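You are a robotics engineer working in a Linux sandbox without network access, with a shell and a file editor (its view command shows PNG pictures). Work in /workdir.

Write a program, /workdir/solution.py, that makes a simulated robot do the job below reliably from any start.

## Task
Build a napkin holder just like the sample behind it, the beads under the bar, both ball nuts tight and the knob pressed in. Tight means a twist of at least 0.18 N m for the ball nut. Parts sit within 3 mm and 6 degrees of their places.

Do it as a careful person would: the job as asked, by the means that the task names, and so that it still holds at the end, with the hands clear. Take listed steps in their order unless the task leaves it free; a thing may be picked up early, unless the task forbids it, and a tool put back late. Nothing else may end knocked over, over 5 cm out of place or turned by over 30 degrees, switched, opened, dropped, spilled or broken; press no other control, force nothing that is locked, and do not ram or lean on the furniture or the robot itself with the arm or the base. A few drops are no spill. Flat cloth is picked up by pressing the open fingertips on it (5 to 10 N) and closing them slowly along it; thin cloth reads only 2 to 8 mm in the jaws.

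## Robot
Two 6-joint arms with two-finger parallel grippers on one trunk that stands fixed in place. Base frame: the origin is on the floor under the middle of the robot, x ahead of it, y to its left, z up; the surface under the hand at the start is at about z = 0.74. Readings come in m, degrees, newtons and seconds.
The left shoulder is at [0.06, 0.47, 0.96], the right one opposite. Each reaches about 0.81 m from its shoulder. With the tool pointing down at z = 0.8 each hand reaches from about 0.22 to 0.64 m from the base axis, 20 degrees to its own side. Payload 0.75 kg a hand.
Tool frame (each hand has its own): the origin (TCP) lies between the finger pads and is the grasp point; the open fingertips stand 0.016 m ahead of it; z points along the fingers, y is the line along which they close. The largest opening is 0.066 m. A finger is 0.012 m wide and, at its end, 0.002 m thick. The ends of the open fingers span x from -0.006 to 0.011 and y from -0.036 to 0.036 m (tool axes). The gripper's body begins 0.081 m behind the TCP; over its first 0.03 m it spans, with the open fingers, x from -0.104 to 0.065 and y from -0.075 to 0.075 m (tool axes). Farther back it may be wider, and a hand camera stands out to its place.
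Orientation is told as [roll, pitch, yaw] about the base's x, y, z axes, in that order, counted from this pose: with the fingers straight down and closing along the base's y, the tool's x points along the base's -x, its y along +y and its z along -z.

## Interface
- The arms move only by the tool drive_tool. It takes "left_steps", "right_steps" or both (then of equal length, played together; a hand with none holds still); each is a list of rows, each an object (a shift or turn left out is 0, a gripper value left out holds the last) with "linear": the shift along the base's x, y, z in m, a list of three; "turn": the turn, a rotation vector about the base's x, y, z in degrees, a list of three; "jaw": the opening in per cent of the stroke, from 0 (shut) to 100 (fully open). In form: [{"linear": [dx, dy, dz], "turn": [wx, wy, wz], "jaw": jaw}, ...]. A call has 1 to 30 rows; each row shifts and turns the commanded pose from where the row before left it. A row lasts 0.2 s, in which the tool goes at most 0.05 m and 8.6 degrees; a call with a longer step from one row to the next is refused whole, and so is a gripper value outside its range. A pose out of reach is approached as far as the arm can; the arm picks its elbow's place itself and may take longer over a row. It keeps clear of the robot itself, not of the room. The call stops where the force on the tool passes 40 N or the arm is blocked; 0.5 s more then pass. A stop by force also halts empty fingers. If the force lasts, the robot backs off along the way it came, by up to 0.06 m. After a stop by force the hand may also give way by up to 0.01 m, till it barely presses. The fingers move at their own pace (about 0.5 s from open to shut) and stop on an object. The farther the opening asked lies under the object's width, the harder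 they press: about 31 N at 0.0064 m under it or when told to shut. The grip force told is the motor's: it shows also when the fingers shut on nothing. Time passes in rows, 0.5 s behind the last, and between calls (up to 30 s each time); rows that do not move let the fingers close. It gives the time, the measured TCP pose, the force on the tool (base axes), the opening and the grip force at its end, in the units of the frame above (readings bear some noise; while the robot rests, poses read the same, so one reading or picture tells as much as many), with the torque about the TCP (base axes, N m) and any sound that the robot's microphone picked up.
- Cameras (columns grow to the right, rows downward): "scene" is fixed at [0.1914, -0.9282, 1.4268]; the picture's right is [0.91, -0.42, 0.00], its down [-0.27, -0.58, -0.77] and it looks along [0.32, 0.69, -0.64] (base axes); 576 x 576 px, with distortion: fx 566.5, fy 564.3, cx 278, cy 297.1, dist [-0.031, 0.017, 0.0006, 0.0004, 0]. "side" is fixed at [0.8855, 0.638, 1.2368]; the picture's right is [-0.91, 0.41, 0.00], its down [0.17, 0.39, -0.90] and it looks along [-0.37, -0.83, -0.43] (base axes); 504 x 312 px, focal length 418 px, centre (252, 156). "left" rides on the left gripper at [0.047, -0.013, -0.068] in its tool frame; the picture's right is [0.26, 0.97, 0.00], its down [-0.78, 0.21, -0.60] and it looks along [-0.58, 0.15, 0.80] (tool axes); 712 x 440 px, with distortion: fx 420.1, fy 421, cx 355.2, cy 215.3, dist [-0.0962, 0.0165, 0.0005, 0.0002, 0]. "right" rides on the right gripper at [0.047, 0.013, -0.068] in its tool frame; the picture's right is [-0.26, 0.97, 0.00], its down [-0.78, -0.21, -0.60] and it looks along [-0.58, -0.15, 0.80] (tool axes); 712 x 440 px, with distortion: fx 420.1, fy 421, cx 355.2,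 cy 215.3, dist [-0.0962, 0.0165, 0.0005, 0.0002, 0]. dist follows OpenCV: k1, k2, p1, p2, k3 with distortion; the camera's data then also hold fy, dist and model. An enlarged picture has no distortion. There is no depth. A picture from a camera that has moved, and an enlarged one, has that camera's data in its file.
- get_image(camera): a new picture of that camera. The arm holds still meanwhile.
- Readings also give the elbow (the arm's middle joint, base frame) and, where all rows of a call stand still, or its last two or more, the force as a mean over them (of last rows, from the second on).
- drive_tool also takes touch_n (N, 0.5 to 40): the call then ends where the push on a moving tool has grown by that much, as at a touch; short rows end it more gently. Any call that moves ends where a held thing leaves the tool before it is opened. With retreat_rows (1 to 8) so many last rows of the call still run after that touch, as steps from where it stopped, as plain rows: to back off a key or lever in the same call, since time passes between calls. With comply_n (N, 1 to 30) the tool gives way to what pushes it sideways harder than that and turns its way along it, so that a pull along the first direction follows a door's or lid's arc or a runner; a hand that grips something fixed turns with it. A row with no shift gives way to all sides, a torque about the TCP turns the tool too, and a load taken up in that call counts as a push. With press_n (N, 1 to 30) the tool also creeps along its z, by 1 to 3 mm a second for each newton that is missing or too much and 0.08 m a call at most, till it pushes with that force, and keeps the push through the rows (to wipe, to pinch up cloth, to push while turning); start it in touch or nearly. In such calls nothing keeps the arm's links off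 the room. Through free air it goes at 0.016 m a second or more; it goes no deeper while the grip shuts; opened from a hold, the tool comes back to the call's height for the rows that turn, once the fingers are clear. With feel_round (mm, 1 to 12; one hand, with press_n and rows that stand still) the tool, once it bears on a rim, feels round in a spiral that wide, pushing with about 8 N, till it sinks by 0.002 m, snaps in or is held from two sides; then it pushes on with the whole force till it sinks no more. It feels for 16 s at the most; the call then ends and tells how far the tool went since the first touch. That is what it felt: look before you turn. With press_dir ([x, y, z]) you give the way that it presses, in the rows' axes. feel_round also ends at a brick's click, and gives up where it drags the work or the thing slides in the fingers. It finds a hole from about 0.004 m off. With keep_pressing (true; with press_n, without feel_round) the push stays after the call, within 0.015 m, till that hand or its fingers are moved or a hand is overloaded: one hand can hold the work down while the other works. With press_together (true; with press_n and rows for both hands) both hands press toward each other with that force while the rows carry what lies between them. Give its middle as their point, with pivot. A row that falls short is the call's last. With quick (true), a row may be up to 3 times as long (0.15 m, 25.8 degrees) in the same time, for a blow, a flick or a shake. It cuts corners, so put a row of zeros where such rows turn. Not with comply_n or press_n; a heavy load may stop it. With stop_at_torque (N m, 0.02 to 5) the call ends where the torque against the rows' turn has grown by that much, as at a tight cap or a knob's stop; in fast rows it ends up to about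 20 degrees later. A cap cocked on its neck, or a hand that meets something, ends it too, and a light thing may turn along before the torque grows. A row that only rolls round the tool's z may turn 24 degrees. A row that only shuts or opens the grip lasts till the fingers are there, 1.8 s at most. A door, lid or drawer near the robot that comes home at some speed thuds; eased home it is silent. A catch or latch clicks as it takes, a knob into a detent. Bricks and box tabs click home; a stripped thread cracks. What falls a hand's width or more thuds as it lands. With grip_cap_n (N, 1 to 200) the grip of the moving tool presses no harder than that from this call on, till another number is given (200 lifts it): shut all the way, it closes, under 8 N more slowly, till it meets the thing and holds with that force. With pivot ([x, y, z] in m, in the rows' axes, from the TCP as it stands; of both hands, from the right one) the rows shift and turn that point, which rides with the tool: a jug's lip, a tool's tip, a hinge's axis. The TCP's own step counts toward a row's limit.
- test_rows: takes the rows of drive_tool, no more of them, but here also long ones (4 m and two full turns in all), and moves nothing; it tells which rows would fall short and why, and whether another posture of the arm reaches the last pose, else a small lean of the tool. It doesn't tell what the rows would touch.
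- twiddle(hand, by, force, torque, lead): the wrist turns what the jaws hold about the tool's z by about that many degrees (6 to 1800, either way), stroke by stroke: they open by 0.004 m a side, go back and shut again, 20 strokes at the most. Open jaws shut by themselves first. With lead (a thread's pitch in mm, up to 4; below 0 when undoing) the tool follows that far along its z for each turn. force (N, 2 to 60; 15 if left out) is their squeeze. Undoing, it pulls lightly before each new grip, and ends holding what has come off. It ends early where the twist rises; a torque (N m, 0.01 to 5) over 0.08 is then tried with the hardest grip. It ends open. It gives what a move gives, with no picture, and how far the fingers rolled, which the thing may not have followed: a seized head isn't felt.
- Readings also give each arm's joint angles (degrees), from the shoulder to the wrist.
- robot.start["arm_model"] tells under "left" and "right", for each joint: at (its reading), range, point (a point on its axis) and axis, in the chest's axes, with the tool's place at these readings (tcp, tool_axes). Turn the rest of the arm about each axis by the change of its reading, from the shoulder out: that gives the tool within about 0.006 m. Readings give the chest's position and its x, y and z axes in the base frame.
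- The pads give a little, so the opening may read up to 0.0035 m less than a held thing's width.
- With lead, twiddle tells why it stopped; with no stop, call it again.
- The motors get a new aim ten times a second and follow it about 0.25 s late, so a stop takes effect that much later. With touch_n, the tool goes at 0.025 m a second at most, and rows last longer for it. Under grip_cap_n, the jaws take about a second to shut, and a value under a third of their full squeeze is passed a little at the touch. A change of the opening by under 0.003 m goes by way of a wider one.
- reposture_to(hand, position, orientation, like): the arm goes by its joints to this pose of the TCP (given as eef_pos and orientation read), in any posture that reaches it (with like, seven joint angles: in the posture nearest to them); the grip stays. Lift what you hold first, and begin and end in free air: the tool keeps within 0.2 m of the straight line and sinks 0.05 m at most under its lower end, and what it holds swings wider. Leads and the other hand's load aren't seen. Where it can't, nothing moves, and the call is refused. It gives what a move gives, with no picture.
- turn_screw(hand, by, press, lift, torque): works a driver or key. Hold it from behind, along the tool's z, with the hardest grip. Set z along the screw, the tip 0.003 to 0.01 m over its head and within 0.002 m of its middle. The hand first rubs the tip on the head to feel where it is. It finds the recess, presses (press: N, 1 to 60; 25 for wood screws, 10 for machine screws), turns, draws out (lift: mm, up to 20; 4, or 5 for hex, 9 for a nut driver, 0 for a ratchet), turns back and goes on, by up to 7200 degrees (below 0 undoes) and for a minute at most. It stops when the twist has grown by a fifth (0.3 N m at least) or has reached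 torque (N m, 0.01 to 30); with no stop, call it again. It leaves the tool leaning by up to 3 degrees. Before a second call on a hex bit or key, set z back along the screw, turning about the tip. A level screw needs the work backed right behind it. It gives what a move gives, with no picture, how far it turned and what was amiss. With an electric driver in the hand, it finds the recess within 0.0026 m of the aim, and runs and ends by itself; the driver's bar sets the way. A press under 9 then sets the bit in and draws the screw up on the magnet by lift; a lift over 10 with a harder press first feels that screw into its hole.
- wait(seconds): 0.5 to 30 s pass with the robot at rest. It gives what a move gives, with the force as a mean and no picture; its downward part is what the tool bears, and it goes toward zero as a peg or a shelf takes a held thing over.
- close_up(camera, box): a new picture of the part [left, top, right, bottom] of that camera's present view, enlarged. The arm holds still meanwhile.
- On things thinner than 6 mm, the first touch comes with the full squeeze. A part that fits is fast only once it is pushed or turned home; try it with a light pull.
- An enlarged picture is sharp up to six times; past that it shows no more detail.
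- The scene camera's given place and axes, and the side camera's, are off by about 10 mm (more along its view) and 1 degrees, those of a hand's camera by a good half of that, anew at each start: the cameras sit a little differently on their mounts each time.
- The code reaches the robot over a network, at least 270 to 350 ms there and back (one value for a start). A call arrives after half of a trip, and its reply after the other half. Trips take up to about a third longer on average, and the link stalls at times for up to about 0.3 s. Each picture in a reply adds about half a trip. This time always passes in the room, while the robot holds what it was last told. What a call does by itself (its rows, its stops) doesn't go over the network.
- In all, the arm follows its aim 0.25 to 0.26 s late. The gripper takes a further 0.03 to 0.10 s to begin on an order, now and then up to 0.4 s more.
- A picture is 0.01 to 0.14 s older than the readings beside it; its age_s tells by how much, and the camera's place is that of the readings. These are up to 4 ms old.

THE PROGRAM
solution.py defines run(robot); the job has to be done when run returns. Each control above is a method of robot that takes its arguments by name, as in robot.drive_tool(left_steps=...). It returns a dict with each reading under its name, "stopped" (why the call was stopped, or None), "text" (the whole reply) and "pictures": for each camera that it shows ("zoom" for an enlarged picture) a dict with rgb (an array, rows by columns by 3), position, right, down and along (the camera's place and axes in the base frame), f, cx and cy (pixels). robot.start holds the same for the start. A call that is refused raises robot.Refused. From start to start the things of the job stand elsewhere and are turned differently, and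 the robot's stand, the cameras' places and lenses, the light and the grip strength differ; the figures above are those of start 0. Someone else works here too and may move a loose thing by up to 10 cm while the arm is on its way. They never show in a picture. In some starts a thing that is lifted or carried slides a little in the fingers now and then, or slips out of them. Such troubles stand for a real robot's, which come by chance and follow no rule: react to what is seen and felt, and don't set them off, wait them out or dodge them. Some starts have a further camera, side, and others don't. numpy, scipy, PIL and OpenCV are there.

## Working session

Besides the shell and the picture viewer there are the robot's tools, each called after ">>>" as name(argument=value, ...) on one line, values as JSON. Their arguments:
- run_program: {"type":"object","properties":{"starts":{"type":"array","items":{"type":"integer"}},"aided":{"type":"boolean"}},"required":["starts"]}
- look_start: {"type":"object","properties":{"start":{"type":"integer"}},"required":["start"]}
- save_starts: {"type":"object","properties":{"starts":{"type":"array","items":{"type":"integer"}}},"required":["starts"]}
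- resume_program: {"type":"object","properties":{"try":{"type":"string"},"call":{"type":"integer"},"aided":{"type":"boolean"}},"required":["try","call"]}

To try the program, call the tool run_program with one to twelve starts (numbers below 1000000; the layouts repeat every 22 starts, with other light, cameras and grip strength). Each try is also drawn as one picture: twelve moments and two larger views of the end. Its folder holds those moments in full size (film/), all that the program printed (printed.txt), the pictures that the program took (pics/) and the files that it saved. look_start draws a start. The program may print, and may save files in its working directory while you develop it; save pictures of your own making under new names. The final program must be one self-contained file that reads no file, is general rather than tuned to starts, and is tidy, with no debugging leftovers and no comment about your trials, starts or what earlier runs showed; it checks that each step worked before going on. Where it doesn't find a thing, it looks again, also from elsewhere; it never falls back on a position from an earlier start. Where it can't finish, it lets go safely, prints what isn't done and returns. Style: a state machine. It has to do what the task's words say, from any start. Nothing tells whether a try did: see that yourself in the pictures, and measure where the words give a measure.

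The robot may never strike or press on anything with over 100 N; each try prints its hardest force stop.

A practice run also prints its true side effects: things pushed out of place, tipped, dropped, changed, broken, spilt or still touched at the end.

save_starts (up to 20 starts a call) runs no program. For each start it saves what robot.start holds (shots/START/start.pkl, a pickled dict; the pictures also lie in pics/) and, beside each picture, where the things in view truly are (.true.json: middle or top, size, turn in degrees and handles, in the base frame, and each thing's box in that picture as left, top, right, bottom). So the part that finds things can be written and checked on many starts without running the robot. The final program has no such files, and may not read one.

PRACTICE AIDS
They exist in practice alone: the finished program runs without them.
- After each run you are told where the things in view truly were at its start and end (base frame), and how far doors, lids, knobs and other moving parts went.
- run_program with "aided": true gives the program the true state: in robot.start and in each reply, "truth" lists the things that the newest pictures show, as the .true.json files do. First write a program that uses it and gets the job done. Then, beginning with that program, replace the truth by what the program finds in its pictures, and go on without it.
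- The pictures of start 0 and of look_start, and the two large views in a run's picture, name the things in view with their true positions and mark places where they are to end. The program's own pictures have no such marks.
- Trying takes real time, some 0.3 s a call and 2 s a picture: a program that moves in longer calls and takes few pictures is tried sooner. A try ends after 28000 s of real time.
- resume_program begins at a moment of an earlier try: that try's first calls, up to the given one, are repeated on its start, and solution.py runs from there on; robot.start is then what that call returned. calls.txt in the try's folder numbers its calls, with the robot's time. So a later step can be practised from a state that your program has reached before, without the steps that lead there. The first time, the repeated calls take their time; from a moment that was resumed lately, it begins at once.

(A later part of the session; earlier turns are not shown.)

```bash
cd /workdir; cat src/i_eyes.py src/g_world.py
```

```text
# ---------------------------------------------------------------- looking

WORK = vec(0.17, -0.78, TABLE_Z), vec(0.85, 0.5, TRAY_Z)     # where the arms can get at things
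SURE, LIKELY = 0.8, 0.5                                      # the worth of a fit beyond doubt, and of one worth a closer look


class Eyes:
    """Takes the pictures and keeps the belief and the world in step with them."""

    def __init__(self, robot, belief, world):
        self.robot, self.belief, self.world = robot, belief, world
        self.told_scene = camera_pose(robot.start["pictures"]["scene"])
        belief.reset("scene", np.zeros(6), np.r_[0.01, 0.01, 0.015, vec(1, 1, 1) * DEG])
        self.refuted = []

    def scene_camera(self, error):
        return nudged(self.told_scene, error)

    def scene_views(self, corners=None):
        """The scene camera's picture, followed by enlargements that cover the table between two corners."""
        views = [View(self.robot.get_image(camera="scene")["pictures"]["scene"])]
        self.align(views)
        if corners is not None:
            x, y = np.meshgrid(*(np.arange(corners[0][i], corners[1][i], 0.02) for i in (0, 1)))
            for box in tiles(views[0], views[0].project(np.c_[x.ravel(), y.ravel(), np.full(x.size, TRAY_Z)])):
                views.append(View(self.robot.close_up(camera="scene", box=box)["pictures"]["zoom"]))
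                views[-1].T = views[0].T @ inv(self.told_scene) @ views[-1].T
        return views

    def align(self, views):
        """Give the scene camera's views the pose that it is now believed to have."""
        change = self.scene_camera(self.belief["scene"]) @ inv(views[0].T)
        for view in views:
            view.T = change @ view.T

    def sighting(self, fixture, assumed, camera, names):
        """The pose at which the fixture appears to a camera that is assumed to stand at a given pose."""
        return (lambda *values: assumed @ inv(camera(*values[:-1])) @ level_pose(values[-1], fixture.level)), names + [fixture.name]

    def find_fixture(self, fixture, views, camera, names, corners=WORK):
        """Search the views for a fixture, whatever was known of its place; tells whether it was found."""
        taken = [other for other in self.world.fixtures if other is not fixture and other.found]
        fit = spot_fixture(views, fixture, self.world.dressed(fixture), corners, taken)
        if fit:
            self.belief.reset(fixture.name, vec(*fit.T[:2, 3], yaw_of(fit.T)), vec(0.05, 0.05, 0.2))
            seen, noise = fit.measurement()
            self.belief.update(*self.sighting(fixture, views[0].T, camera, names), seen, noise + spread(0.0005, 0.1))
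        return fit is not None

    def confirm(self, fixture, views):
        """Tells whether the scene camera's views show a fixture where it is believed to stand."""
        function, names = self.sighting(fixture, views[0].T, self.scene_camera, ["scene"])
        flat = overhead(views, *around(fixture.T[:3, 3], 0.23), 0.0015)
        fit = locate(flat, self.world.dressed(fixture), fixture.T, spread((0.004, 0.004, 0.003), (0.5, 0.5, 1.5)),
                     self.world.screens(flat, fixture.T, 0.2, fixture, *(part for part in self.world.parts if part.seat)))
        log("confirm", fixture.name, "%.2f/%d" % (fit.support, fit.count), difference(fit.T, fixture.T) * U6)  #dbg
        if fit.support < 0.55:
            return False
        self.belief.loosen(fixture.name, vec(0.001, 0.001, 0.5 * DEG))
        seen, noise = fit.measurement()
        return self.belief.update(function, names, seen, noise + spread(0.001, 0.2), 60) < 60

    def base_drawn(self, T, rod):
        """The base has been drawn to about T by a rod, and may have turned about that more or less than foreseen."""
        self.belief.reset("base", vec(*T[:2, 3], yaw_of(T)), vec(0.003, 0.003, 0.01))
        swivel = np.r_[np.cross(UP, -T[:3, :3] @ RODS[rod])[:2], 1] * 6 * DEG
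        self.belief.covariance[np.ix_(*[self.belief.slots["base"]] * 2)] += np.outer(swivel, swivel)

    def hand_view(self, arm, picture=None):
        picture = picture or self.robot.get_image(camera=arm.hand)["pictures"][arm.hand]
        arm.q = arm.agreed(arm.q, camera_pose(picture) @ inv(arm.told_mount), 0.5)
        view = View(picture)
        view.T = arm.mount
        view.blind = cv2.dilate(view.covered(finger_solids(arm.width), SAME).astype(np.uint8), np.ones((7, 7), np.uint8)) > 0
        view.T = arm.T @ arm.mount
        return view

    def learn_mount(self, arm, picture=None):
        """Tell from the outline of the fingers how the camera sits on the hand; tells whether they were made out."""
        view = View(picture or self.robot.get_image(camera=arm.hand)["pictures"][arm.hand])
        assumed = view.T = arm.mount
        fit = locate(view, [(finger_edges(arm.width), SAME)], SAME, spread(0.007, 0.6, assumed[:3, 3], SAME))
        log("mount", arm.hand, fit.support, fit.count)  #dbg
        if fit.support > 0.5:
            seen, noise = fit.measurement()
            self.belief.update(lambda error: assumed @ inv(nudged(arm.told_mount, error)), arm.names[2:], seen,
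                               noise + spread(0.0004, 0.25))
        return fit.support > 0.5

    def look(self, arm):
        """Take a picture with the hand's camera and learn from the fixtures in it; view.marks lists those made out."""
        view = self.hand_view(arm)
        camera = arm.camera_function(arm.q)
        report = []  #dbg
        for fixture in self.world.fixtures[:3]:
            self.belief.loosen(fixture.name, fixture.loose)
            function, names = self.sighting(fixture, view.T, camera, arm.names)
            T, doubt = self.belief.predict(function, names)
            fixed = [seat for seat in self.world.seats if seat.fixture is fixture and seat.done and seat.push and not seat.failures]
            members = fixture.members + [(seat.kind.shape, seat.local) for seat in fixed]
            screens = self.world.screens(view, T, 0.2, fixture, *(seat.part for seat in fixed))
            if len(contour(view, members, T, screens)[0]) < 70:
                continue
            floor = spread(0.0002, 0.04, view.T[:3, 3], T)
            doubt = doubt * 2 + floor * 4
            fit = locate(view, members, T, doubt, screens, np.trace(doubt[:3, :3]) > 0.003 ** 2)
            if fit.support < 0.7:
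                shifted_fit = locate(view, members, T, doubt + spread((0.012, 0.012, 1e-4), (0.01, 0.01, 5)), screens)
                if shifted_fit.support > max(fit.support + 0.12, 0.65) and shifted_fit.count > 100:
                    fit = shifted_fit
                    self.belief.loosen(fixture.name, vec(0.02, 0.02, 0.15))
                    report.append("shifted")  #dbg
            seen, noise = fit.measurement()
            surprise = -1  #dbg
            if fit.support > 0.55:
                surprise = self.belief.update(function, names, seen, noise + floor, 30)
                if surprise > 30 and fit.support > 0.7:
                    self.belief.loosen(fixture.name, vec(0.005, 0.005, 0.05))
                    surprise = self.belief.update(function, names, seen, noise + floor, 60)
                    report.append("loosened")  #dbg
                if surprise < 60:
                    view.marks.append(fixture)
                view.T = arm.T @ arm.mount
            report.append("%s %.2f/%d/%.0f" % (fixture.name, fit.support, fit.count, surprise))  #dbg
        log("look", arm.hand, *report)  #dbg
        note_view(self, arm, view)  #dbg
        return view

    def check_hold(self, view, arm):
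        """Measure how the held part sits in the fingers; tells whether it could be made out."""
        part = arm.held
        pad = apply(arm.T, TIP - mm(0, 0, 3))
        fits, fit = [], None
        for shift, turn, enough in ((0.001, 2.0, 0.8), (0.004, 9.0, 0.7), (0.012, 9.0, 0)):
            axes = np.kron(np.eye(2), arm.T[:3, :3])
            turns_by = 0.02 if part.kind is NUT else vec(0.35, 1, 0.35) * turn
            doubt = carried(axes @ spread((shift, 0.0004, shift), turns_by) @ axes.T, pad, part.T[:3, 3])
            fits.append(locate(view, part.members, part.T, doubt, (), shift > 0.002))
            fit = fits[-1] if fit is None or fits[-1].support > fit.support + 0.08 else fit
            if fit.support > enough:
                break
        log("hold", part.kind.name, [(round(f.support, 2), f.count) for f in fits], difference(inv(arm.T) @ fit.T, part.local) * U6)  #dbg
        if fit.support > 0.5:
            part.move(fit.T, arm=arm)
        note_part(part)  #dbg
        return fit.support > 0.5

    def inspect(self, view, seat, least=LIKELY):
        """Measure how high the part stands in a seat; tells whether it is there."""
        part = seat.part
        T = pose(seat.T[:3, 3] + UP * (part.T - seat.T)[2, 3], part.T[:3, :3])
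        tilt = 2.5 if part.kind.length > 0.06 else 1.0
        doubt = spread((0.0005, 0.0005, 0.003), (tilt, tilt, 0.7), T[:3, 3] - UP * part.kind.depth, T)
        fit = match_part(view, self.world, part, T, doubt)
        log("inspect", part.kind.name, "%.2f %.2f/%d" % (fit.worth, fit.support, fit.count), difference(fit.T, pose(seat.T[:3, 3], T[:3, :3])) * U6)  #dbg
        if fit.worth > least:
            part.move(fit.T, seat)
        note_part(part)  #dbg
        return fit.worth > least

    def follow_nut(self, arm, seat):
        """Find the nut that the hand works on, which also tells where its rod has got to; tells whether it is there."""
        view, nut = self.hand_view(arm), seat.part
        fit = locate(view, nut.members, nut.T, spread((0.004, 0.004, 0.003), 0.1))
        log("nut", "%.2f/%d" % (fit.support, fit.count), (fit.T - seat.T)[:3, 3] * 1e3, "in hand", apply(inv(arm.T), fit.T[:3, 3]) * 1e3)  #dbg
        note_view(self, arm, view)  #dbg
        if fit.support > 0.62:
            self.base_drawn(shifted(seat.fixture.T, (fit.T - seat.T)[:3, 3]), int(seat.local[0, 3] > 0))
            nut.move(fit.T, seat)
        note_part(nut)  #dbg
        return fit.support > 0.62

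    def search(self, view, part, zone):
        """The best fit of a loose part in an overhead view, among all the ways in which it can lie."""
        kind, best = part.kind, None
        for rests in (kind.rests[:1], kind.rests[1:]) if kind.length > 0.05 else (kind.rests,):
            if rests and (best is None or best.worth < SURE):
                best = max(spot_part(view, self.world, part, rests, 4, zone) + [best] * bool(best), key=lambda fit: fit.worth, default=None)
        return best

    def refind(self, view, part, reach):
        """Find a part in a hand's picture, within reach of where it was thought to be; tells whether it is there."""
        T, world = part.T, self.world
        fit = match_part(view, world, part, T, spread((0.002, 0.002, 0.0005), (0.7, 0.7, 1) if part.seat else (1.5, 1.5, 2)))
        log("refind", part.kind.name, "%.2f %.2f/%d" % (fit.worth, fit.support, fit.count), difference(fit.T, T) * U6)  #dbg
        seated = part.seat is not None and fit.worth > LIKELY
        if not seated and (fit.worth < SURE or part.kind.length > 0.1):
            flat = overhead([view], *around(T[:3, 3], reach + part.kind.length / 2 + 0.01), 0.001)
            rough = self.search(flat, part, lambda points: np.linalg.norm((points - T[:3, 3])[:, :2], axis=1) < reach)
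            if rough:
                turned = pose(UP * nearest_rest(part.kind, rough.T)[0][2, 3], rough.T[:3, :3])
                other = identify(view, world, Relief(world.things(part)), part, view.project(rough.T[:3, 3]), turned)
                log("  other", "%.2f %.2f %.2f/%d" % (rough.worth, other.worth, other.support, other.count), difference(other.T, T) * U6)  #dbg
                fit = other if other.worth > fit.worth + 0.02 else fit
        found = fit.worth > LIKELY and fit.count > 30
        if found:
            part.move(fit.T, part.seat if seated else None)
        note_part(part)  #dbg
        return found

    def doubted(self, kind, points):
        """Whether a part of this kind has been looked for in vain at each of the points."""
        return np.any([np.linalg.norm((points - place)[..., :2], axis=-1) < 0.015 for other, place in self.refuted if other is kind], 0)

    def find_parts(self, views, parts, margin, corners=WORK):
        """Make sure of these parts, and look for the missing ones in the rack and up to margin outside the fixtures' outline."""
        world = self.world
        flat = overhead(views, *corners, 0.001)
        for part in [part for part in parts if part.local is not None and steep(flat, part.T[:3, 3])]:
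            if match_part(flat, world, part, part.T, spread((0.003, 0.003, 0.001), (0.7, 0.7, 2))).worth < 0.8 * LIKELY:
                log("gone", part.kind.name, part.T[:3, 3])  #dbg
                part.lose()
        self.find_stored(flat, parts)
        absent = set()
        for part in sorted(parts, key=lambda part: -part.kind.length):
            if part.local is None and part.kind not in absent:
                fit = self.search(flat, part, lambda points: (world.beyond(points) < margin) & steep(flat, points)
                                  & ~self.doubted(part.kind, points))
                log("search", part.kind.name, fit and (round(float(fit.worth), 2), fit.T[:3, 3] * 1e3, fit.T[2, :3]))  #dbg
                if fit and fit.worth > (SURE if part.kind is RAIL else 0.72 if part.kind.tint in (PALE, DARK) else LIKELY):
                    part.move(fit.T)
                else:
                    absent.add(part.kind)

    def find_seated(self, view, parts, seats):
        """Look for missing parts in these seats."""
        for seat, part in itertools.product(seats, parts):
            if not seat.part and part.local is None and part.kind is seat.kind:
                part.move(seat.T, seat)
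                if not self.inspect(view, seat, 0.62):
                    part.move(None)

    def find_stored(self, view, parts):
        """Look for missing parts in the rack; a spindle's wood is judged against the rack's own colour."""
        ground = view.project(apply(self.world.rack.T, BASE_AREA))
        ground = ground[view.shows(ground)]
        for seat in self.world.stores:
            kinds = SPINDLES if seat.kind in SPINDLES else [seat.kind]
            missing = [part for part in parts if part.local is None and part.kind in kinds]
            if missing and not seat.part and len(ground) > 50 and steep(view, seat.T[:3, 3]):
                fit = match_part(view, self.world, missing[0], seat.T, spread(0.001, 0.5), False)
                v, u = np.nonzero(within(view, fit.pixels))
                if fit.support > 0.62 and fit.count > 20 and len(u):
                    pale = paleness(view, np.c_[u, v]) - paleness(view, ground) > 0.95
                    kind = min(kinds, key=lambda kind: (bool(self.doubted(kind, seat.T[:3, 3])), (kind.tint is PALE) != pale))
                    log("stored", kind.name, "%.2f %.2f" % (fit.support, paleness(view, np.c_[u, v]) - paleness(view, ground)))  #dbg
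                    for part in [part for part in missing if part.kind is kind][:1]:
                        part.move(seat.T, seat)

    def sample_woods(self, view):
        """How pale each of the sample's spindles looks beside the others; not a number for those that are hidden."""
        sample, woods = self.world.sample, []
        fit = locate(view, sample.members, sample.T, spread((0.005, 0.005, 0.002), (0.3, 0.3, 1)))
        eye = apply(inv(fit.T), view.T[:3, 3])
        for shape, M in sample.members:
            if any(shape is kind.shape for kind in SPINDLES):
                points = M[:3, 3] + np.outer(np.linspace(-27, 27, 28) * MM, UP) + 0.007 * unit((eye - M[:3, 3]) * vec(1, 1, 0))
                hidden = np.any([other.hides(apply(inv(N), eye), apply(inv(N), points), 0.002)
                                 for other, N in sample.members if N is not M], 0)
                pixels = view.project(apply(fit.T, points))
                pixels = pixels[view.shows(pixels) & ~hidden]
                woods.append(paleness(view, pixels) if len(pixels) > 5 and fit.support > 0.6 else math.nan)
        woods = np.array(woods)
        log("sample", "%.2f/%d" % (fit.support, fit.count), difference(fit.T, sample.T) * U6, woods)  #dbg
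        return woods - (np.nanmin(woods) + np.nanmax(woods)) / 2 if np.isfinite(woods).sum() > 4 else woods * math.nan


# ---------------------------------------------------------------- what stands on the table

AREA = vec(0.12, -0.86, TABLE_Z), vec(1.12, 0.62, TRAY_Z)


class Fixture:
    """A thing that stands flat on the table; its place is part of the belief. Its origin is the middle of its top."""

    def __init__(self, name, belief, members, level, tint, loose):
        self.name, self.belief, self.members, self.level, self.tint, self.loose = name, belief, members, level, tint, loose

    @property
    def found(self):
        return self.name in self.belief.slots

    @property
    def T(self):
        return level_pose(self.belief[self.name], self.level)

    @property
    def corners(self):
        return apply(self.T, self.members[0][0].solids[0][[1, 3, 7, 5]])


class Part:
    """A part that lies loose, sits in a seat, or is held; unseen, it has no pose."""

    def __init__(self, kind):
        self.kind, self.members = kind, [(kind.shape, SAME)]
        self.local, self.seat, self.arm = None, None, None
        self.grasp, self.failed = None, []      # how it is held, and the arms and grasps with which something went wrong
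        self.last_seen, self.sought, self.shoves = None, False, 0

    def lose(self):
        self.last_seen, self.sought = self.T[:3, 3], False
        self.move(None)

    def move(self, T, seat=None, arm=None):
        if self.seat:
            self.seat.part, self.seat.done = None, False
            self.seat.fast &= seat is self.seat
        if self.arm:
            self.arm.held = None
        self.seat, self.arm = seat, arm
        self.local = inv(seat.fixture.T) @ T if seat else inv(arm.T) @ T if arm else T
        if seat:
            seat.part = self
        if arm:
            arm.held = self

    @property
    def T(self):
        return self.seat.fixture.T @ self.local if self.seat else self.arm.T @ self.local if self.arm else self.local

    @property
    def done(self):
        return bool(self.seat and self.seat.done)


def nearest_rest(kind, T):
    """The way of lying that is nearest to the pose, and the direction in the part that would then point up."""
    options = [(rest, up) for rest in kind.rests for up in kind.alike[:, :3, :3] @ rest[2, :3]]
    return max(options, key=lambda option: option[1] @ T[2, :3])


class Relief:
    """The height of things over the table, in mm on a grid of 1 mm."""

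    def __init__(self, things, ground=None):
        size = np.round((AREA[1] - AREA[0])[:2] / MM).astype(int)
        self.heights = {0: ground.heights[0].copy() if ground else np.zeros(size, np.uint8)}
        for thing in things:
            for shape, M in thing.members:
                self.add(shape, thing.T @ M)

    def add(self, shape, T):
        grid = self.heights[0]
        for corners, planes in zip(shape.solids, shape.planes()):
            cells = (apply(T, corners) - AREA[0])[:, :2] / MM
            low, high = np.clip([np.floor(cells.min(0)), np.ceil(cells.max(0))], 0, grid.shape).astype(int)
            x, y = (AREA[0][i] + (np.arange(low[i], high[i]) + 0.5) * MM - T[i, 3] for i in (0, 1))
            top, bottom = np.full((len(x), len(y)), 1.0), np.full((len(x), len(y)), -1.0)
            for (nx, ny, nz), offset in zip(planes[:, :3] @ T[:3, :3].T, planes[:, 3]):
                z = -(nx * x[:, None] + ny * y[None, :] + offset) / (nz if abs(nz) > 1e-6 else 1e-6)
                top, bottom = (top, np.maximum(bottom, z)) if nz < -1e-6 else (np.minimum(top, z), bottom)
            height = np.where(top > bottom, np.clip(np.round((top + T[2, 3] - TABLE_Z) / MM), 0, 255), 0)
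            window = grid[low[0]:high[0], low[1]:high[1]]
            np.maximum(window, height.astype(np.uint8), out=window)

    def grown(self, margin):
        if margin not in self.heights:
            step = min(margin, 2 - margin % 2)
            kernel = cv2.getStructuringElement(cv2.MORPH_RECT if margin % 8 in (1, 6) else cv2.MORPH_ELLIPSE, (2 * step + 1,) * 2)
            self.heights[margin] = cv2.dilate(self.grown(margin - step), kernel)
        return self.heights[margin]

    def cells(self, points):
        size = self.heights[0].shape
        x, y = (np.clip(((points[..., i] - AREA[0][i]) * 1000).astype(np.int32), 0, size[i] - 1) for i in (0, 1))
        return x * size[1] + y

    def top(self, points, margin=0):
        """The highest level within margin mm of each point."""
        return TABLE_Z + self.grown(margin).take(self.cells(points)) * MM

    def rooms(self, points, *margins):
        """For each margin, how far the lowest of each set of points is above what stands within so many mm of it."""
        cells, heights = self.cells(points), ((points[..., 2] - TABLE_Z) / MM).astype(np.float32)
        return [(heights - self.grown(margin).take(cells)).min(-1) * MM for margin in margins]

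    def lay(self, kind, T):
        """The pose in which a part comes to rest if lowered from T; a long one may lean on an edge."""
        rest, up = nearest_rest(kind, T)
        level = pose(T[:3, 3], turn_between(T[:3, :3] @ up, UP) @ T[:3, :3])
        if kind.length < 0.08:
            ring = np.array([T[:3, 3] + 5 * MM * heading(a) for a in range(7)])
            return shifted(level, UP * (np.median(self.top(ring)) + rest[2, 3] - T[2, 3]))
        steps = [np.linspace(a + 0.0005, b - 0.0005, math.ceil((b - a) / 0.003)) for a, b in zip(kind.low, kind.high)]
        steps[np.abs(up).argmax()] = [0.0]
        sole, laid = np.array(list(itertools.product(*steps))) - up * rest[2, 3], level
        for _ in range(2):
            points = apply(laid, sole)
            plane = linprog((0, 0, 1), -np.c_[points[:, :2] - points[:, :2].mean(0), np.ones(len(points))], -self.top(points),
                            bounds=[(-1, 1), (-1, 1), (0, 2)]).x
            normal = unit(vec(-plane[0], -plane[1], 1))
            laid = pose((T[0, 3], T[1, 3], plane[2] + rest[2, 3] * normal[2]), turn_between(UP, normal) @ level[:3, :3])
        return laid


class World:
    """The fixtures, the parts and their seats."""

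    def __init__(self, belief):
        self.base = Fixture("base", belief, BASE_MEMBERS, BASE_Z, WALNUT, vec(0.4 * MM, 0.4 * MM, 0.2 * DEG))
        still = vec(0.1 * MM, 0.1 * MM, 0.03 * DEG)
        self.rack = Fixture("rack", belief, RACK_MEMBERS, TRAY_Z, GREY_GREEN, still)
        self.tray = Fixture("tray", belief, TRAY_MEMBERS, TRAY_Z, GREY_GREEN, still)
        self.sample = Fixture("sample", belief, SAMPLE_MEMBERS, PLINTH_Z, TEAL, still)
        self.fixtures = [self.base, self.rack, self.tray, self.sample]
        self.stores = rack_seats()
        for seat in self.stores:
            seat.fixture = self.rack
        self.stages, self.parts, self.outline = [], [], None

    def lay_out(self, spindle_kinds):
        self.stages = holder_seats(spindle_kinds)
        for seat in self.seats:
            seat.fixture = self.base
        self.parts = [Part(seat.kind) for seat in self.seats]
        self.outline = ConvexHull(np.vstack([fixture.corners for fixture in self.fixtures])[:, :2]).equations

    @property
    def seats(self):
        return [seat for stage in self.stages for seat in stage]

    @property
    def stage(self):
        """The seats that are to be filled next."""
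        return next(([seat for seat in stage if not seat.done] for stage in self.stages if not all(seat.done for seat in stage)), [])

    @property
    def missing(self):
        """The parts whose places are not known, and which are needed next or have not been searched for."""
        return [part for part in self.parts if part.local is None
                and (not part.sought or any(seat.kind is part.kind for seat in self.stage))]

    def dressed(self, fixture):
        """The shapes of a fixture with the parts that sit in it; the rack's are all taken to be there until parts are known."""
        seats = [seat for seat in self.stores + self.seats if seat.fixture is fixture and (seat.part or not self.parts)]
        return fixture.members + [(seat.kind.shape, seat.local) for seat in seats]

    def things(self, *without):
        """All that stands on the table at a known place."""
        known = [fixture for fixture in self.fixtures if fixture.found]
        known += [part for part in self.parts if part.local is not None and not part.arm]
        return [thing for thing in known if thing not in without]

    def screens(self, view, T, size, *without):
        """The shapes that may hide, from the view, some of what is within size of T."""
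        eye = view.T[:3, 3]
        sight, distance = unit(T[:3, 3] - eye), norm(T[:3, 3] - eye)
        found = []
        for thing in self.things(*without) + [part for part in self.parts if part.arm and part not in without]:
            for shape, M in thing.members:
                M = thing.T @ M
                offset = M[:3, 3] - eye
                if norm(np.cross(offset, sight)) < shape.radius() + size * min(1.0, (offset @ sight + shape.radius()) / distance):
                    found.append((shape, M, 0.0015 if isinstance(thing, Part) else -0.001))
        return found

    def off_base(self, points):
        """How far points lie outside the base's outline."""
        return (np.abs(apply(inv(self.base.T), points))[..., :2] - mm(100, 80)).max(-1)

    def beyond(self, points):
        """How far points lie outside the outline of the fixtures, within which there surely is table."""
        return (points[..., :2] @ self.outline[:, :2].T + self.outline[:, 2]).max(-1)
```

```bash
cd /workdir; cat tools/lg.sh; for s in 2 8; do echo == $s; grep -v "^go\|^ *$" runs/026_start$s/out.txt | head -60 | cut -c1-200; done
```

```text
#!/bin/bash
# lg.sh run first last [extra filter]
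awk -v a=$2 -v b=$3 '{n=substr($1,2)+0} n>=a && n<=b' /workdir/runs/$1/out.txt | grep -v "stored\|\] search\|STATE\|${4:-zzzz}" | cut -c1-${W:-150}
== 2
[0] STATE survey t=0 cpu=1
[0] mount left 0.886 333
[0] go left [0.26 0.57 1.05] room 197 1 1
[1] mount right 0.891 330
[1] go right [ 0.26 -0.57  1.05] room 197 1 1
[3] STATE calibrate t=8 cpu=9
[3] go right [ 0.45 -0.38  1.01] room 197 1 1
[5] look right base 0.97/107/2 tray 0.94/161/0
[5] go right [ 0.38 -0.17  1.04] room 178 1 1
[7] look right base 0.89/452/0 rack 0.79/268/6 tray 0.90/94/0
[7] go right [ 0.47 -0.21  0.99] room 118 1 1
[9] look right base 0.94/475/4 rack 0.84/199/0
[9] go right [ 0.37 -0.08  0.97] room 116 1 1
[11] look right base 0.95/494/2 rack 0.70/86/4 tray 0.93/148/0
[11] go right [ 0.26 -0.57  1.05] room 146 1 1
[12] go left [0.4  0.15 1.  ] room 197 1 1
[14] look left rack 0.70/302/6
[14] go left [ 0.35 -0.01  0.99] room 186 1 1
[16] look left loosened base 0.94/471/21 loosened rack 0.72/137/7 tray 0.93/120/11
[16] go left [ 0.4  -0.02  0.95] room 172 1 1
[18] look left base 0.96/490/9 tray 0.95/150/3
[18] go left [ 0.35 -0.07  0.95] room 159 1 1
[20] look left base 0.96/536/5 rack 0.82/100/1 tray 0.92/126/7
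[20] STATE read_sample t=52 cpu=12
[20] go left [0.26 0.57 1.05] room 161 1 1
[21] go right [ 0.59 -0.14  1.04] room 194 1 1
[23] look right
[23] sample 0.81/1474 [ 0.28  0.93  0.11  0.08  0.12 -0.15] [1.17 2.04  nan  nan 1.22 2.5  1.8  1.08]
[23] go right [ 0.59 -0.14  1.04] room 265 1 1
[25] look right
[25] sample 0.82/1517 [-0.15  1.02  0.85  0.15  0.13 -0.07] [1.12 2.02  nan  nan 1.19 2.45 1.91 1.08]
[25] go right [ 0.59 -0.14  1.04] room 259 1 1
[27] look right
[27] sample 0.82/1466 [ 0.32  0.97  0.72  0.12  0.1  -0.14] [1.39 2.17  nan  nan 1.29 2.59 1.87 0.59]
[27] TROUBLE the sample's spindles cannot be made out
[27] STATE recover t=68 cpu=13
[27] STATE survey t=68 cpu=13
[28] mount left 0.991 336
[29] mount right 0.976 332
[29] go right [ 0.26 -0.57  1.05] room 197 1 1
[42] STATE calibrate t=75 cpu=20
[42] go right [ 0.45 -0.38  1.01] room 201 1 1
[44] look right base 0.97/115/1 tray 0.94/153/0
[44] go right [ 0.38 -0.18  1.04] room 179 1 1
[46] look right base 0.90/467/1 rack 0.77/272/8 tray 0.88/92/0
[46] go right [ 0.47 -0.22  0.99] room 118 1 1
[48] look right base 0.94/470/2 rack 0.85/203/1
[48] go right [ 0.38 -0.08  0.97] room 118 1 1
[50] look right base 0.96/501/1 rack 0.71/80/5 tray 0.94/148/1
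[50] go right [ 0.26 -0.57  1.05] room 146 1 1
[51] go left [0.41 0.15 1.  ] room 196 1 1
[53] look left rack 0.72/281/13
[53] go left [ 0.34 -0.01  0.99] room 183 1 1
[55] look left base 0.91/474/4 rack 0.75/122/1 tray 0.93/117/0
[55] go left [ 0.44 -0.01  0.95] room 174 1 1
[57] look left base 0.95/520/0 tray 0.92/189/1
[57] go left [ 0.35 -0.07  0.95] room 159 1 1
[59] look left base 0.93/538/2 rack 0.89/94/0 tray 0.93/128/1
[59] STATE read_sample t=124 cpu=22
[59] TROUBLE the sample's spindles cannot be made out
== 8
[0] STATE survey t=0 cpu=1
[0] mount left 0.937 315
[0] go left [0.26 0.57 1.05] room 197 1 1
[1] mount right 0.868 319
[1] go right [ 0.26 -0.57  1.05] room 197 1 1
[3] STATE calibrate t=9 cpu=8
[3] go right [ 0.47 -0.29  0.99] room 195 1 1
[5] look right base 0.98/50/1 tray 1.00/143/1
[5] go right [ 0.42 -0.09  0.99] room 214 1 1
[7] look right base 0.94/582/1 rack 0.80/244/2 tray 0.99/74/0
[7] go right [ 0.54 -0.12  0.94] room 173 1 1
[9] look right base 0.95/523/1 rack 0.78/252/2
[9] go right [0.43 0.   0.94] room 161 1 1
[11] look right base 0.95/569/1 tray 1.00/91/0
[11] go right [ 0.26 -0.57  1.05] room 179 1 1
[12] go left [0.48 0.27 0.99] room 197 1 1
[14] look left base 0.90/209/2 rack 0.73/274/1
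[14] go left [0.44 0.08 1.01] room 208 1 1
[16] look left base 0.96/545/2 shifted rack 0.79/221/1 tray 0.98/116/0
[16] go left [0.51 0.11 0.96] room 103 1 1
[18] look left base 0.97/522/1 tray 1.00/147/0
[18] go left [0.42 0.02 0.94] room 97 1 1
[20] look left base 0.94/564/2 rack 0.58/106/3
[20] STATE read_sample t=52 cpu=11
[20] TROUBLE the sample's spindles cannot be made out
[20] STATE recover t=52 cpu=11
[20] STATE survey t=52 cpu=11
[21] mount left 0.949 317
[21] go left [0.26 0.57 1.05] room 175 1 1
[23] mount right 0.92 318
[36] STATE calibrate t=60 cpu=18
[36] go right [ 0.46 -0.28  0.99] room 197 1 1
[38] look right base 0.90/94/1 tray 1.00/143/0
[38] go right [ 0.41 -0.08  0.99] room 213 1 1
[40] look right base 0.94/570/1 rack 0.80/248/2 tray 0.99/75/0
[40] go right [ 0.53 -0.12  0.94] room 173 1 1
[42] look right base 0.95/539/1 rack 0.79/262/2
[42] go right [0.42 0.01 0.94] room 117 1 1
[44] look right base 0.95/575/1 tray 1.00/92/0
[44] go right [ 0.26 -0.57  1.05] room 179 1 1
[45] go left [0.47 0.27 0.99] room 202 1 1
[47] look left base 0.95/93/0 rack 0.72/274/1
[47] go left [0.44 0.08 1.01] room 204 1 1
[49] look left base 0.96/537/1 shifted rack 0.81/218/1 tray 0.99/120/1
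[49] go left [0.51 0.11 0.96] room 103 1 1
[51] look left base 0.97/522/0 tray 0.99/144/0
[51] go left [0.42 0.02 0.94] room 104 1 1
[53] look left base 0.94/560/1 rack 0.59/100/4
[53] STATE read_sample t=108 cpu=20
[53] TROUBLE the sample's spindles cannot be made out
[53] STATE recover t=108 cpu=20
[53] STATE survey t=108 cpu=20
[54] mount left 0.941 319
[54] go left [0.26 0.57 1.05] room 174 1 1
[56] mount right 0.919 317
[69] STATE calibrate t=115 cpu=27
[69] go right [ 0.46 -0.28  0.99] room 195 1 1
[71] look right base 0.89/92/0 tray 1.00/142/0
[71] go right [ 0.41 -0.08  0.99] room 213 1 1
[73] look right base 0.94/583/0 rack 0.78/247/1 tray 0.99/74/0
```

```bash
cd /workdir; cat src/f_kit.py
```

```text
# ---------------------------------------------------------------- kinds of parts

TEAL = (-2.5, -3.0, -0.6), (1.5, -0.22, 0.4)        # bounds on the hues of View.hues
BRASS = (-1.8, 0.05, 0.52), (1.5, 0.8, 3.0), (0.5, -0.05, 0.28), (2.0, 0.25, 3.0)
PALE = (-0.7, 0.08, 0.1), (1.2, 0.42, 0.58)
DARK = (-3.0, 0.06, -0.1), (-0.2, 0.55, 0.4)
WALNUT = (-1.5, 0.1, -0.1), (0.05, 0.5, 0.3)
GREY_GREEN = (-0.4, -0.16, -0.15), (1.0, 0.1, 0.24)

TIP = mm(3.1, 0, 16)                                # the middle of the fingertips' ends, in the tool's axes
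ON_SIDE = rot_x(math.pi / 2)
HALF_TURNS = [np.eye(3), rot_z(math.pi), rot_x(math.pi), rot_y(math.pi)]


def turns(step, over=360):
    return [rot_z(a * DEG) for a in range(0, over, step)]


class Grasp:
    """A way to pinch a part: the tool's pose T in the part's axes, the width there, and the gap left beside it when open.

    With a fitting grasp the part can be put in its place. A skewed one turns into its plain one as the fingers shut."""

    def __init__(self, T, width, cost=0.0, fitting=True, gap=4 * MM, plain=None):
        self.T, self.width, self.cost, self.fitting, self.gap, self.plain = T, width, cost, fitting, gap, plain or self


def pinch(width, floor, tilt, along=0, cost=0.0, fitting=True, frame=np.eye(3), skews=()):
    """Grasps that close along the frame's y, tilted along its x, with the fingers' lowest corner at the height floor."""
    t = tilt * DEG
    T = pose(mm(along + 3.5 * math.sin(t), 0, floor + 5 * abs(math.sin(t))), tool_axes(0, t)) @ pose(-TIP)
    plain = Grasp(pose(R=frame) @ T, width * MM, cost + ((tilt - 6) / 35) ** 2, fitting)
    grasps, middle = [plain], pose(mm(along, 0, floor + 4))
    for yaw, lean in skews:
        skewed = shifted(middle @ pose(R=rot_z(yaw * DEG) @ rot_x(lean * DEG)) @ inv(middle) @ T, mm(0, 0, 0.1 * abs(lean)))
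        grasps.append(Grasp(pose(R=frame) @ skewed, plain.width, abs(yaw) / 10 + abs(lean) / 5, fitting,
                            (4 + 0.1 * abs(yaw) + 0.08 * abs(lean)) * MM, plain))
    return grasps


class Kind:
    """What is known of a sort of part: its looks, the turns that leave it the same, how it can lie and be held."""

    def __init__(self, name, shape, tint, alike, rests, grasps, stands=True):
        self.name, self.shape, self.tint, self.grasps, self.stands = name, shape, tint, sum(grasps, []), stands
        self.alike = np.array([pose(R=R) for R in alike])
        self.rests = [pose(mm(0, 0, height), R) for R, height in rests]
        corners = np.vstack(shape.solids)
        self.low, self.high = corners.min(0), corners.max(0)
        self.length, self.depth = float((self.high - self.low).max()), -self.low[2]
        self.round = len(alike) > 4
        steps = [np.linspace(a, b, math.ceil((b - a) / 0.014) + 1) for a, b in zip(self.low, self.high)]
        self.bulk = np.array(list(itertools.product(*steps)))

    def resting(self, rests):
        """These rests, turned about the vertical in steps so fine that one of them matches."""
        step = 3 if self.length > 0.1 else 6 if self.length > 0.05 else 15
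        poses = []
        for rest in rests:
            over = step if self.round and abs(rest[2, 2]) > 0.99 else 360 if len(self.alike) == 24 else 180
            poses += [pose(R=R) @ rest for R in turns(step, over)]
        return poses


def ring_kind(name, tint, shape, radius, half_height, floor):
    grasps = [pinch(2 * radius, floor + raised, tilt, cost=0.5 * raised)
              for tilt in (-45, -30, -15, 0, 8, 16, 24, 32, 45, 60) for raised in (0, 1.5)]
    grasps += [pinch(2 * radius, floor + raised, tilt, fitting=False) for tilt in (-90, -75, 75, 90) for raised in (0, 2)]
    grasps += [pinch(2 * half_height, -2, tilt, along, 1.0, False, ON_SIDE) for tilt in (0, 20) for along in (-3, 0, 3)]
    return Kind(name, shape, tint, [R @ F for R in turns(15) for F in HALF_TURNS[::2]],
                [(np.eye(3), half_height), (ON_SIDE, radius)], grasps)


def strip_kind(name, tint, shape, half_width, places):
    skews = sorted({(yaw * k, lean * j) for yaw, lean in ((12, 0), (24, 0), (0, 8), (0, 15), (15, 8), (24, 15))
                    for k in (-1, 1) for j in (-1, 1)})
    grasps = [pinch(2 * half_width, -4.5, tilt, along, (along / 25) ** 2 * 0.5, abs(along) <= 22, skews=skews * (tilt > 10))
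              for tilt in (-15, 0, 10, 20, 30, 38) for along in places]
    grasps += [pinch(2 * half_width, -1.5, tilt, along, 1.5 + (along / 25) ** 2 * 0.5, abs(along) <= 22)
               for tilt in (0, 15) for along in places]
    grasps += [pinch(12, 2, tilt, along, (along / 25) ** 2 * 0.5, False, ON_SIDE) for tilt in (0, 15, 30) for along in places]
    return Kind(name, shape, tint, HALF_TURNS, [(np.eye(3), 6), (ON_SIDE, half_width)], grasps)


def spindle_kind(name, tint):
    grasps = [pinch(13, floor, tilt, cost=cost + 1.5 * (tilt < -9)) for floor, cost in ((-3, 0.0), (7, 0.3), (22.5, 1.2))
              for tilt in (-55, -40, -8, 0, 6, 12, 18, 28, 40, 55)]
    return Kind(name, spindle_shape(), tint, [R @ F for R in turns(15) for F in HALF_TURNS[::2]], [(ON_SIDE, 6.5)],
                grasps, stands=False)


BEAD = ring_kind("bead", TEAL, bead_shape(), 9.4, 6, -4.5)
COLLAR = ring_kind("collar", BRASS, collar_shape(), 8, 4, -2.8)
BAR = strip_kind("bar", TEAL, bar_shape(), 12, (-84, -55, -22, 0, 22, 55, 84))
RAIL = strip_kind("rail", PALE, rail_shape(), 11, (-68, -45, -18, 0, 18, 45, 68))
DARK_SPINDLE = spindle_kind("dark spindle", DARK)
PALE_SPINDLE = spindle_kind("pale spindle", PALE)
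PLATE = Kind("name plate", plate_shape(), PALE, HALF_TURNS[:2], [(np.eye(3), 14), (ON_SIDE, 3)],
             [pinch(6, 2, tilt, along, (along / 20) ** 2 * 0.5, skews=[(0, lean) for lean in (-26, -21, -16, -11, -6, 6, 11, 16, 21, 26)])
              for tilt in (-15, 0, 10, 20, 30, 40, 50) for along in (-28, -14, 0, 14, 28)])
NUT = Kind("ball nut", nut_shape(), DARK, turns(15), [(np.eye(3), 12.5)],
           [pinch(25, -7, 0, along=-3.1)] + [pinch(25, -7, tilt, fitting=False) for tilt in (-15, 12, 24, 35)])
KNOB = Kind("knob", knob_shape(), BRASS, turns(15), [(np.eye(3), 0), (rot_x(100 * DEG), 7.5), (rot_x(math.pi), 23)],
            [pinch(22, 12, tilt, cost=1.5 * (tilt < 0)) for tilt in (-50, -35, -15, 0, 8, 16, 24, 35, 50)], stands=False)
SPINDLES = (DARK_SPINDLE, PALE_SPINDLE)


# ---------------------------------------------------------------- the holder


class Seat:
    """A place for a part in a fixture. Going down, the part first meets something at the first of the heights entries."""

    def __init__(self, kind, local, entries, push):
        self.kind, self.local, self.entries, self.push = kind, local, mm(*entries), push
        self.fixture, self.part, self.failures = None, None, 0
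        self.fast = self.done = False       # whether the part has been felt or heard to be fast, and seen to be in place

    @property
    def T(self):
        return self.fixture.T @ self.local


def holder_seats(spindle_kinds):
    """The holder's seats in the order of work; the spindles' kinds are listed hole by hole."""
    def on_rods(kind, height, entries, push, R=None):
        return [Seat(kind, pose((x, 0, height * MM), R), entries, push) for x in (-ROD_X, ROD_X)]
    holes = [(x, y, 30 * MM) for x in (-ROD_X, ROD_X) for y in HOLES_Y]
    return [on_rods(BEAD, 6, [91.5], 0),
            [Seat(BAR, pose(mm(0, 0, 18)), [79.5], 0)],
            [Seat(kind, pose(hole), [10.5], 14) for kind, hole in zip(spindle_kinds, holes)],
            [Seat(PLATE, pose((0, SLOT_Y, 17.8 * MM)), [8], 20)],
            on_rods(RAIL, 66, [31.5, 10.5], 30, rot_z(math.pi / 2)),
            on_rods(COLLAR, 76, [19.5], 0),
            on_rods(NUT, 92.5, [11.5], 0),
            [Seat(KNOB, pose(mm(0, 0, 24)), [8], 28)]]


def rack_seats():
    sockets = [Seat(PALE_SPINDLE, pose(mm(x, y, 30)), [10.5], 0) for x in (-30, 40) for y in (-84, -28, 28, 84)]
    return sockets + [Seat(PLATE, pose(mm(110, 0, 17.8), rot_z(math.pi / 2)), [8], 0)]


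SLOT = slot_shape()
BASE_MEMBERS = [(base_shape(), SAME), (SLOT, pose((0, SLOT_Y, 0)))]
TRAY_MEMBERS = [(block_shape(150, 120, 16), SAME)]
RACK_MEMBERS = TRAY_MEMBERS + [(SLOT, pose(mm(110, 0, 0), rot_z(math.pi / 2)))] + [
    (peg_shape(), pose(mm(-105, y, 0))) for y in (-84, -28, 28, 84)]
ON_PLINTH = pose(mm(0, 0, 20), rot_z(-35 * DEG))
SAMPLE_MEMBERS = [(block_shape(123, 128, 40), SAME)] + [(shape, ON_PLINTH @ M) for shape, M in BASE_MEMBERS + [
    (seat.kind.shape, seat.local) for group in holder_seats(SPINDLES * 4) for seat in group]]
```

```bash
cd /workdir; cat tools/t_sm.py; cat src/dev_log.py; grep -n "def paleness" -A8 src/*.py; grep -n "def tiles" -A22 src/*.py; ls runs/026_start8 | head -30; ls shots | wc -l
```

```text
from lib import *
import glob,pickle,types

mode=sys.argv[1]
for run in sys.argv[2:]:
    snaps=sorted(glob.glob('/workdir/runs/%s/snap_*_choose.pkl'%run))
    if not snaps: continue
    last=int(snaps[0].split('snap_')[1][:4]); S=pickle.load(open(snaps[0],'rb'))
    b=Belief(); b.mean,b.covariance,b.slots=S['belief']; w=World(b); w.lay_out([DARK_SPINDLE,PALE_SPINDLE,PALE_SPINDLE,DARK_SPINDLE]*2)
    E=Eyes.__new__(Eyes); E.world,E.belief,E.refuted=w,b,[]
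    n=0; hand=[]; scene=[]; cur=None
    for name,kw,r in load(run):
        if name not in('note','refused','start'):
            n+=1; cur=None
            if n>last: break
            if r.get('pictures'):
                cur=View(dec(list(r['pictures'].values())[0]))
                if kw['camera']=='scene':
                    if name=='get_image': scene=[]
                    cur.T=nudged(S['scene'],b['scene'])@inv(S['scene'])@cur.T; scene.append(cur)
        elif name=='note' and kw=='view' and cur:
            rack=dict(r[4])['base']; cur.T=w.base.T@inv(rack)@r[1]
            cur.blind=cur.covered(finger_solids(r[3]),w.base.T@inv(rack)@r[2]); hand.append(cur)
    print(run, w.sample.T[:3,3])
    if mode=='s':
        for v in hand:
            if v.shows(v.project(w.sample.T[:3,3])).all(): E.sample_woods(v)
    elif mode=='p':
        t=time.process_time(); E.find_parts(scene,w.parts,0.07); print('scene',time.process_time()-t,[p.kind.name for p in w.missing])
        for v in hand[4:5]+hand:
            if w.missing:
                t=time.process_time(); E.find_parts([v],w.missing,0.2,around(v.on_level(v.centre-(0,84),TRAY_Z)[0],0.18)); print('hand',time.process_time()-t,[p.kind.name for p in w.missing])
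if mode=='v':
    ims=[]
    for vs,c in ((scene,around(vec(.36,-.3),.18)),([hand[4]],around(w.rack.T[:3,3],.18)),([hand[1]],around(w.base.T[:3,3]-vec(.06,.04,0),.18))):
        f=overhead(vs,*c,0.001); im=f.rgb[:,:,::-1].copy(); m=im.copy()//2
        m[f.tinted(PALE)]=(0,255,255); m[f.tinted(TEAL)]=(255,255,0); m[f.tinted(BRASS)]=(0,0,255); m[f.blind]=0
        ims+=[cv2.resize(np.vstack([im,m]),(480,960))]
    cv2.imwrite('/workdir/view/out.png',np.hstack(ims))


# ---------------------------------------------------------------- development recorder
import pickle as _pickle, time as _time, traceback as _traceback, os as _os


RESUME = None


class Recorder:
    def __init__(self, robot):
        self._robot = robot
        self._file = open("log.pkl", "wb")
        self.Refused = robot.Refused
        self.start = robot.start
        self.now = robot.start
        if RESUME:
            self.start = _pickle.load(open("/workdir/runs/%s/log.pkl" % RESUME[0], "rb"))[2]
            for p in self.start["pictures"].values():
                p["rgb"] = cv2.imdecode(p["rgb"], 1)[:, :, ::-1].copy()
        self.count = 0
        self._dump("start", {}, self.start)
        if RESUME:
            self.count = RESUME[1]

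    def _dump(self, name, kw, reply):
        r = dict(reply)
        r["pictures"] = {c: {**p, "rgb": cv2.imencode(".png", p["rgb"][:, :, ::-1], [cv2.IMWRITE_PNG_COMPRESSION, 1])[1]}
                         for c, p in reply.get("pictures", {}).items()}
        _pickle.dump((name, kw, r), self._file)
        self._file.flush()

    def note(self, tag, data):
        _pickle.dump(("note", tag, data), self._file)

    def __getattr__(self, name):
        def call(**kw):
            try:
                reply = getattr(self._robot, name)(**kw)
            except self.Refused as e:
                _pickle.dump(("refused", (name, kw), str(e)), self._file)
                raise
            self.count += 1
            _LOG["t"] = reply.get("time", _LOG.get("t", 0))
            self._dump(name, kw, reply)
            _LOG["reply"] = reply
            return reply
        return call


U6 = np.array([1e3, 1e3, 1e3, 1 / DEG, 1 / DEG, 1 / DEG])
np.set_printoptions(linewidth=200, suppress=True, precision=2)
_LOG = {"file": None, "robot": None}


def log(*a):
    r = _LOG["robot"]
    a = [round(x, 3) if isinstance(x, (float, np.floating)) else x for x in a]
    print("[%d]" % (r.count if r else 0), *a, file=_LOG["file"], flush=True)


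def note_view(eyes, arm, view):
    if _LOG["robot"]:
        _LOG["robot"].note("view", (arm.hand, view.T, arm.T, arm.width, [(f.name, f.T) for f in eyes.world.fixtures],
                                    [(p.kind.name, p.T) for p in eyes.world.parts if p.local is not None]))


def note_part(part):
    if _LOG["robot"] and part.local is not None:
        _LOG["robot"].note("part", (part.kind.name, part.T))


def record(robot):
    _LOG["file"] = open("out.txt", "w")
    _LOG["robot"] = Recorder(robot)
    return _LOG["robot"]


def log_reply(arm, reply):
    extra = {k: v for k, v in reply.items() if k not in ("text", "pictures", "truth", "stopped", "time", "stops so far") and not k.startswith(("left", "right", "chest"))}
    if reply["stopped"] or extra:
        log("  !", arm.hand, reply["stopped"], extra, arm.force, "w %.1f" % (arm.width * 1e3))


def note_state(job, state):
    log("STATE", state.__name__, "t=%.0f cpu=%.0f" % (_LOG.get("t", 0), _time.process_time()))
    w = job.world
    if not w.parts:
        return
    every = w.stores + _LOG.setdefault("seats", w.seats)
    def grasp(p):
        return p.grasp and next((i for i, g in enumerate(p.kind.grasps) if g is p.grasp), None)
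    snap = dict(state=state.__name__, belief=(job.belief.mean, job.belief.covariance, job.belief.slots), outline=w.outline,
                scene=job.eyes.told_scene,
                arms=[{k: v for k, v in vars(a).items() if k in ("aim", "planned", "axis", "q", "width", "told_mount", "kinematics_state")} | {"kin": vars(a.kinematics)} for a in job.arms],
                parts=[(p.local, every.index(p.seat) if p.seat else None, job.arms.index(p.arm) if p.arm else None, grasp(p)) for p in w.parts],
                done=[s.done for s in every], seat=every.index(job.seat) if job.seat else None, arm=job.arms.index(job.arm) if job.arm else None)
    _pickle.dump(snap, open("snap_%04d_%s.pkl" % (_LOG["robot"].count, state.__name__), "wb"))


def load_state(job, path):
    snap = _pickle.load(open(path, "rb"))
    w = job.world
    job.belief.mean, job.belief.covariance, job.belief.slots = snap["belief"]
    w.lay_out([DARK_SPINDLE, PALE_SPINDLE, PALE_SPINDLE, DARK_SPINDLE] * 2)
    w.outline = snap["outline"]
    every = w.stores + _LOG.setdefault("seats", w.seats)
    for a, d in zip(job.arms, snap["arms"]):
        vars(a.kinematics).update(d.pop("kin"))
        vars(a).update(d)
    for p, (local, seat, arm, g) in zip(w.parts, snap["parts"]):
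        p.local, p.seat, p.arm = local, None if seat is None else every[seat], None if arm is None else job.arms[arm]
        p.grasp = None if g is None else p.kind.grasps[g]
        if p.seat:
            p.seat.part = p
        if p.arm:
            p.arm.held = p
    for s, d in zip(every, snap["done"]):
        s.done = d
    job.seat = None if snap["seat"] is None else every[snap["seat"]]
    job.arm = None if snap["arm"] is None else job.arms[snap["arm"]]
    return getattr(job, snap["state"])


def start_number():
    return int(_os.getcwd().split("start")[-1].split("_")[0])


def dev_start(job):
    if RESUME:
        return load_state(job, "/workdir/runs/%s/snap_%04d_%s.pkl" % RESUME)
    return job.survey


def truth(*names):
    t = _LOG["reply"].get("truth") or []
    t = t.get("things", []) if isinstance(t, dict) else t
    return [{k: v for k, v in x.items() if k not in ("size", "box", "foot_top_z")} for x in t if any(n in x["name"] for n in names)]


def said(reply):
    return [l for l in reply["text"].split("\n") if not l.startswith(("left_", "right_", "chest", "time")) and "joints allow" not in l]


def dev_offset(part):
    return np.zeros(3)
src/h_finding.py:48:def paleness(view, pixels):
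src/h_finding.py-49-    """How light and yellow the view is at these pixels, which tells pale wood from dark."""
src/h_finding.py-50-    u, v = np.round(pixels).astype(int).T
src/h_finding.py-51-    light, _, yellow = np.median(view.hues()[v, u], 0)
src/h_finding.py-52-    return light + 8 * yellow
src/h_finding.py-53-
src/h_finding.py-54-
src/h_finding.py-55-def spot_fixture(views, fixture, members, corners, taken):
src/h_finding.py-56-    """The best fit of a fixture between two corners that lies on none of the fixtures taken, or None."""
src/h_finding.py:13:def tiles(view, pixels):
src/h_finding.py-14-    """Boxes, each a third of the view across, that between them cover these pixels."""
src/h_finding.py-15-    size = vec(view.width, view.height) // 3
src/h_finding.py-16-    last = vec(view.width, view.height) - size
src/h_finding.py-17-    pixels = pixels[view.shows(pixels)]
src/h_finding.py-18-    corners = np.array(list(itertools.product(*(np.linspace(0, end, 33).round() for end in last))))
src/h_finding.py-19-    low, high = corners + 10 * (corners > 0), corners + size - 10 * (corners < last)
src/h_finding.py-20-    inside = ((pixels > low[:, None]) & (pixels < high[:, None])).all(2)
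src/h_finding.py-21-    left, weight, boxes = inside.any(0), 1 / inside.sum(0).clip(1) ** 2, []
src/h_finding.py-22-    while left.any():
src/h_finding.py-23-        best = (inside[:, left] @ weight[left]).argmax()
src/h_finding.py-24-        left &= ~inside[best]
src/h_finding.py-25-        boxes.append([int(edge) for edge in (*corners[best], *(corners[best] + size))])
src/h_finding.py-26-    return boxes
src/h_finding.py-27-
src/h_finding.py-28-
src/h_finding.py-29-def share(view, tint, size):
src/h_finding.py-30-    """For each pixel, how much of the square of that many pixels around it has the tint."""
src/h_finding.py-31-    return cv2.blur(view.tinted(tint).astype(np.float32), (size, size))
src/h_finding.py-32-
src/h_finding.py-33-
src/h_finding.py-34-def within(view, pixels):
src/h_finding.py-35-    """What the view shows inside the outline of these pixels."""
calls.txt
film
film.png
log.pkl
out.txt
pics
printed.txt
solution.py
44
```

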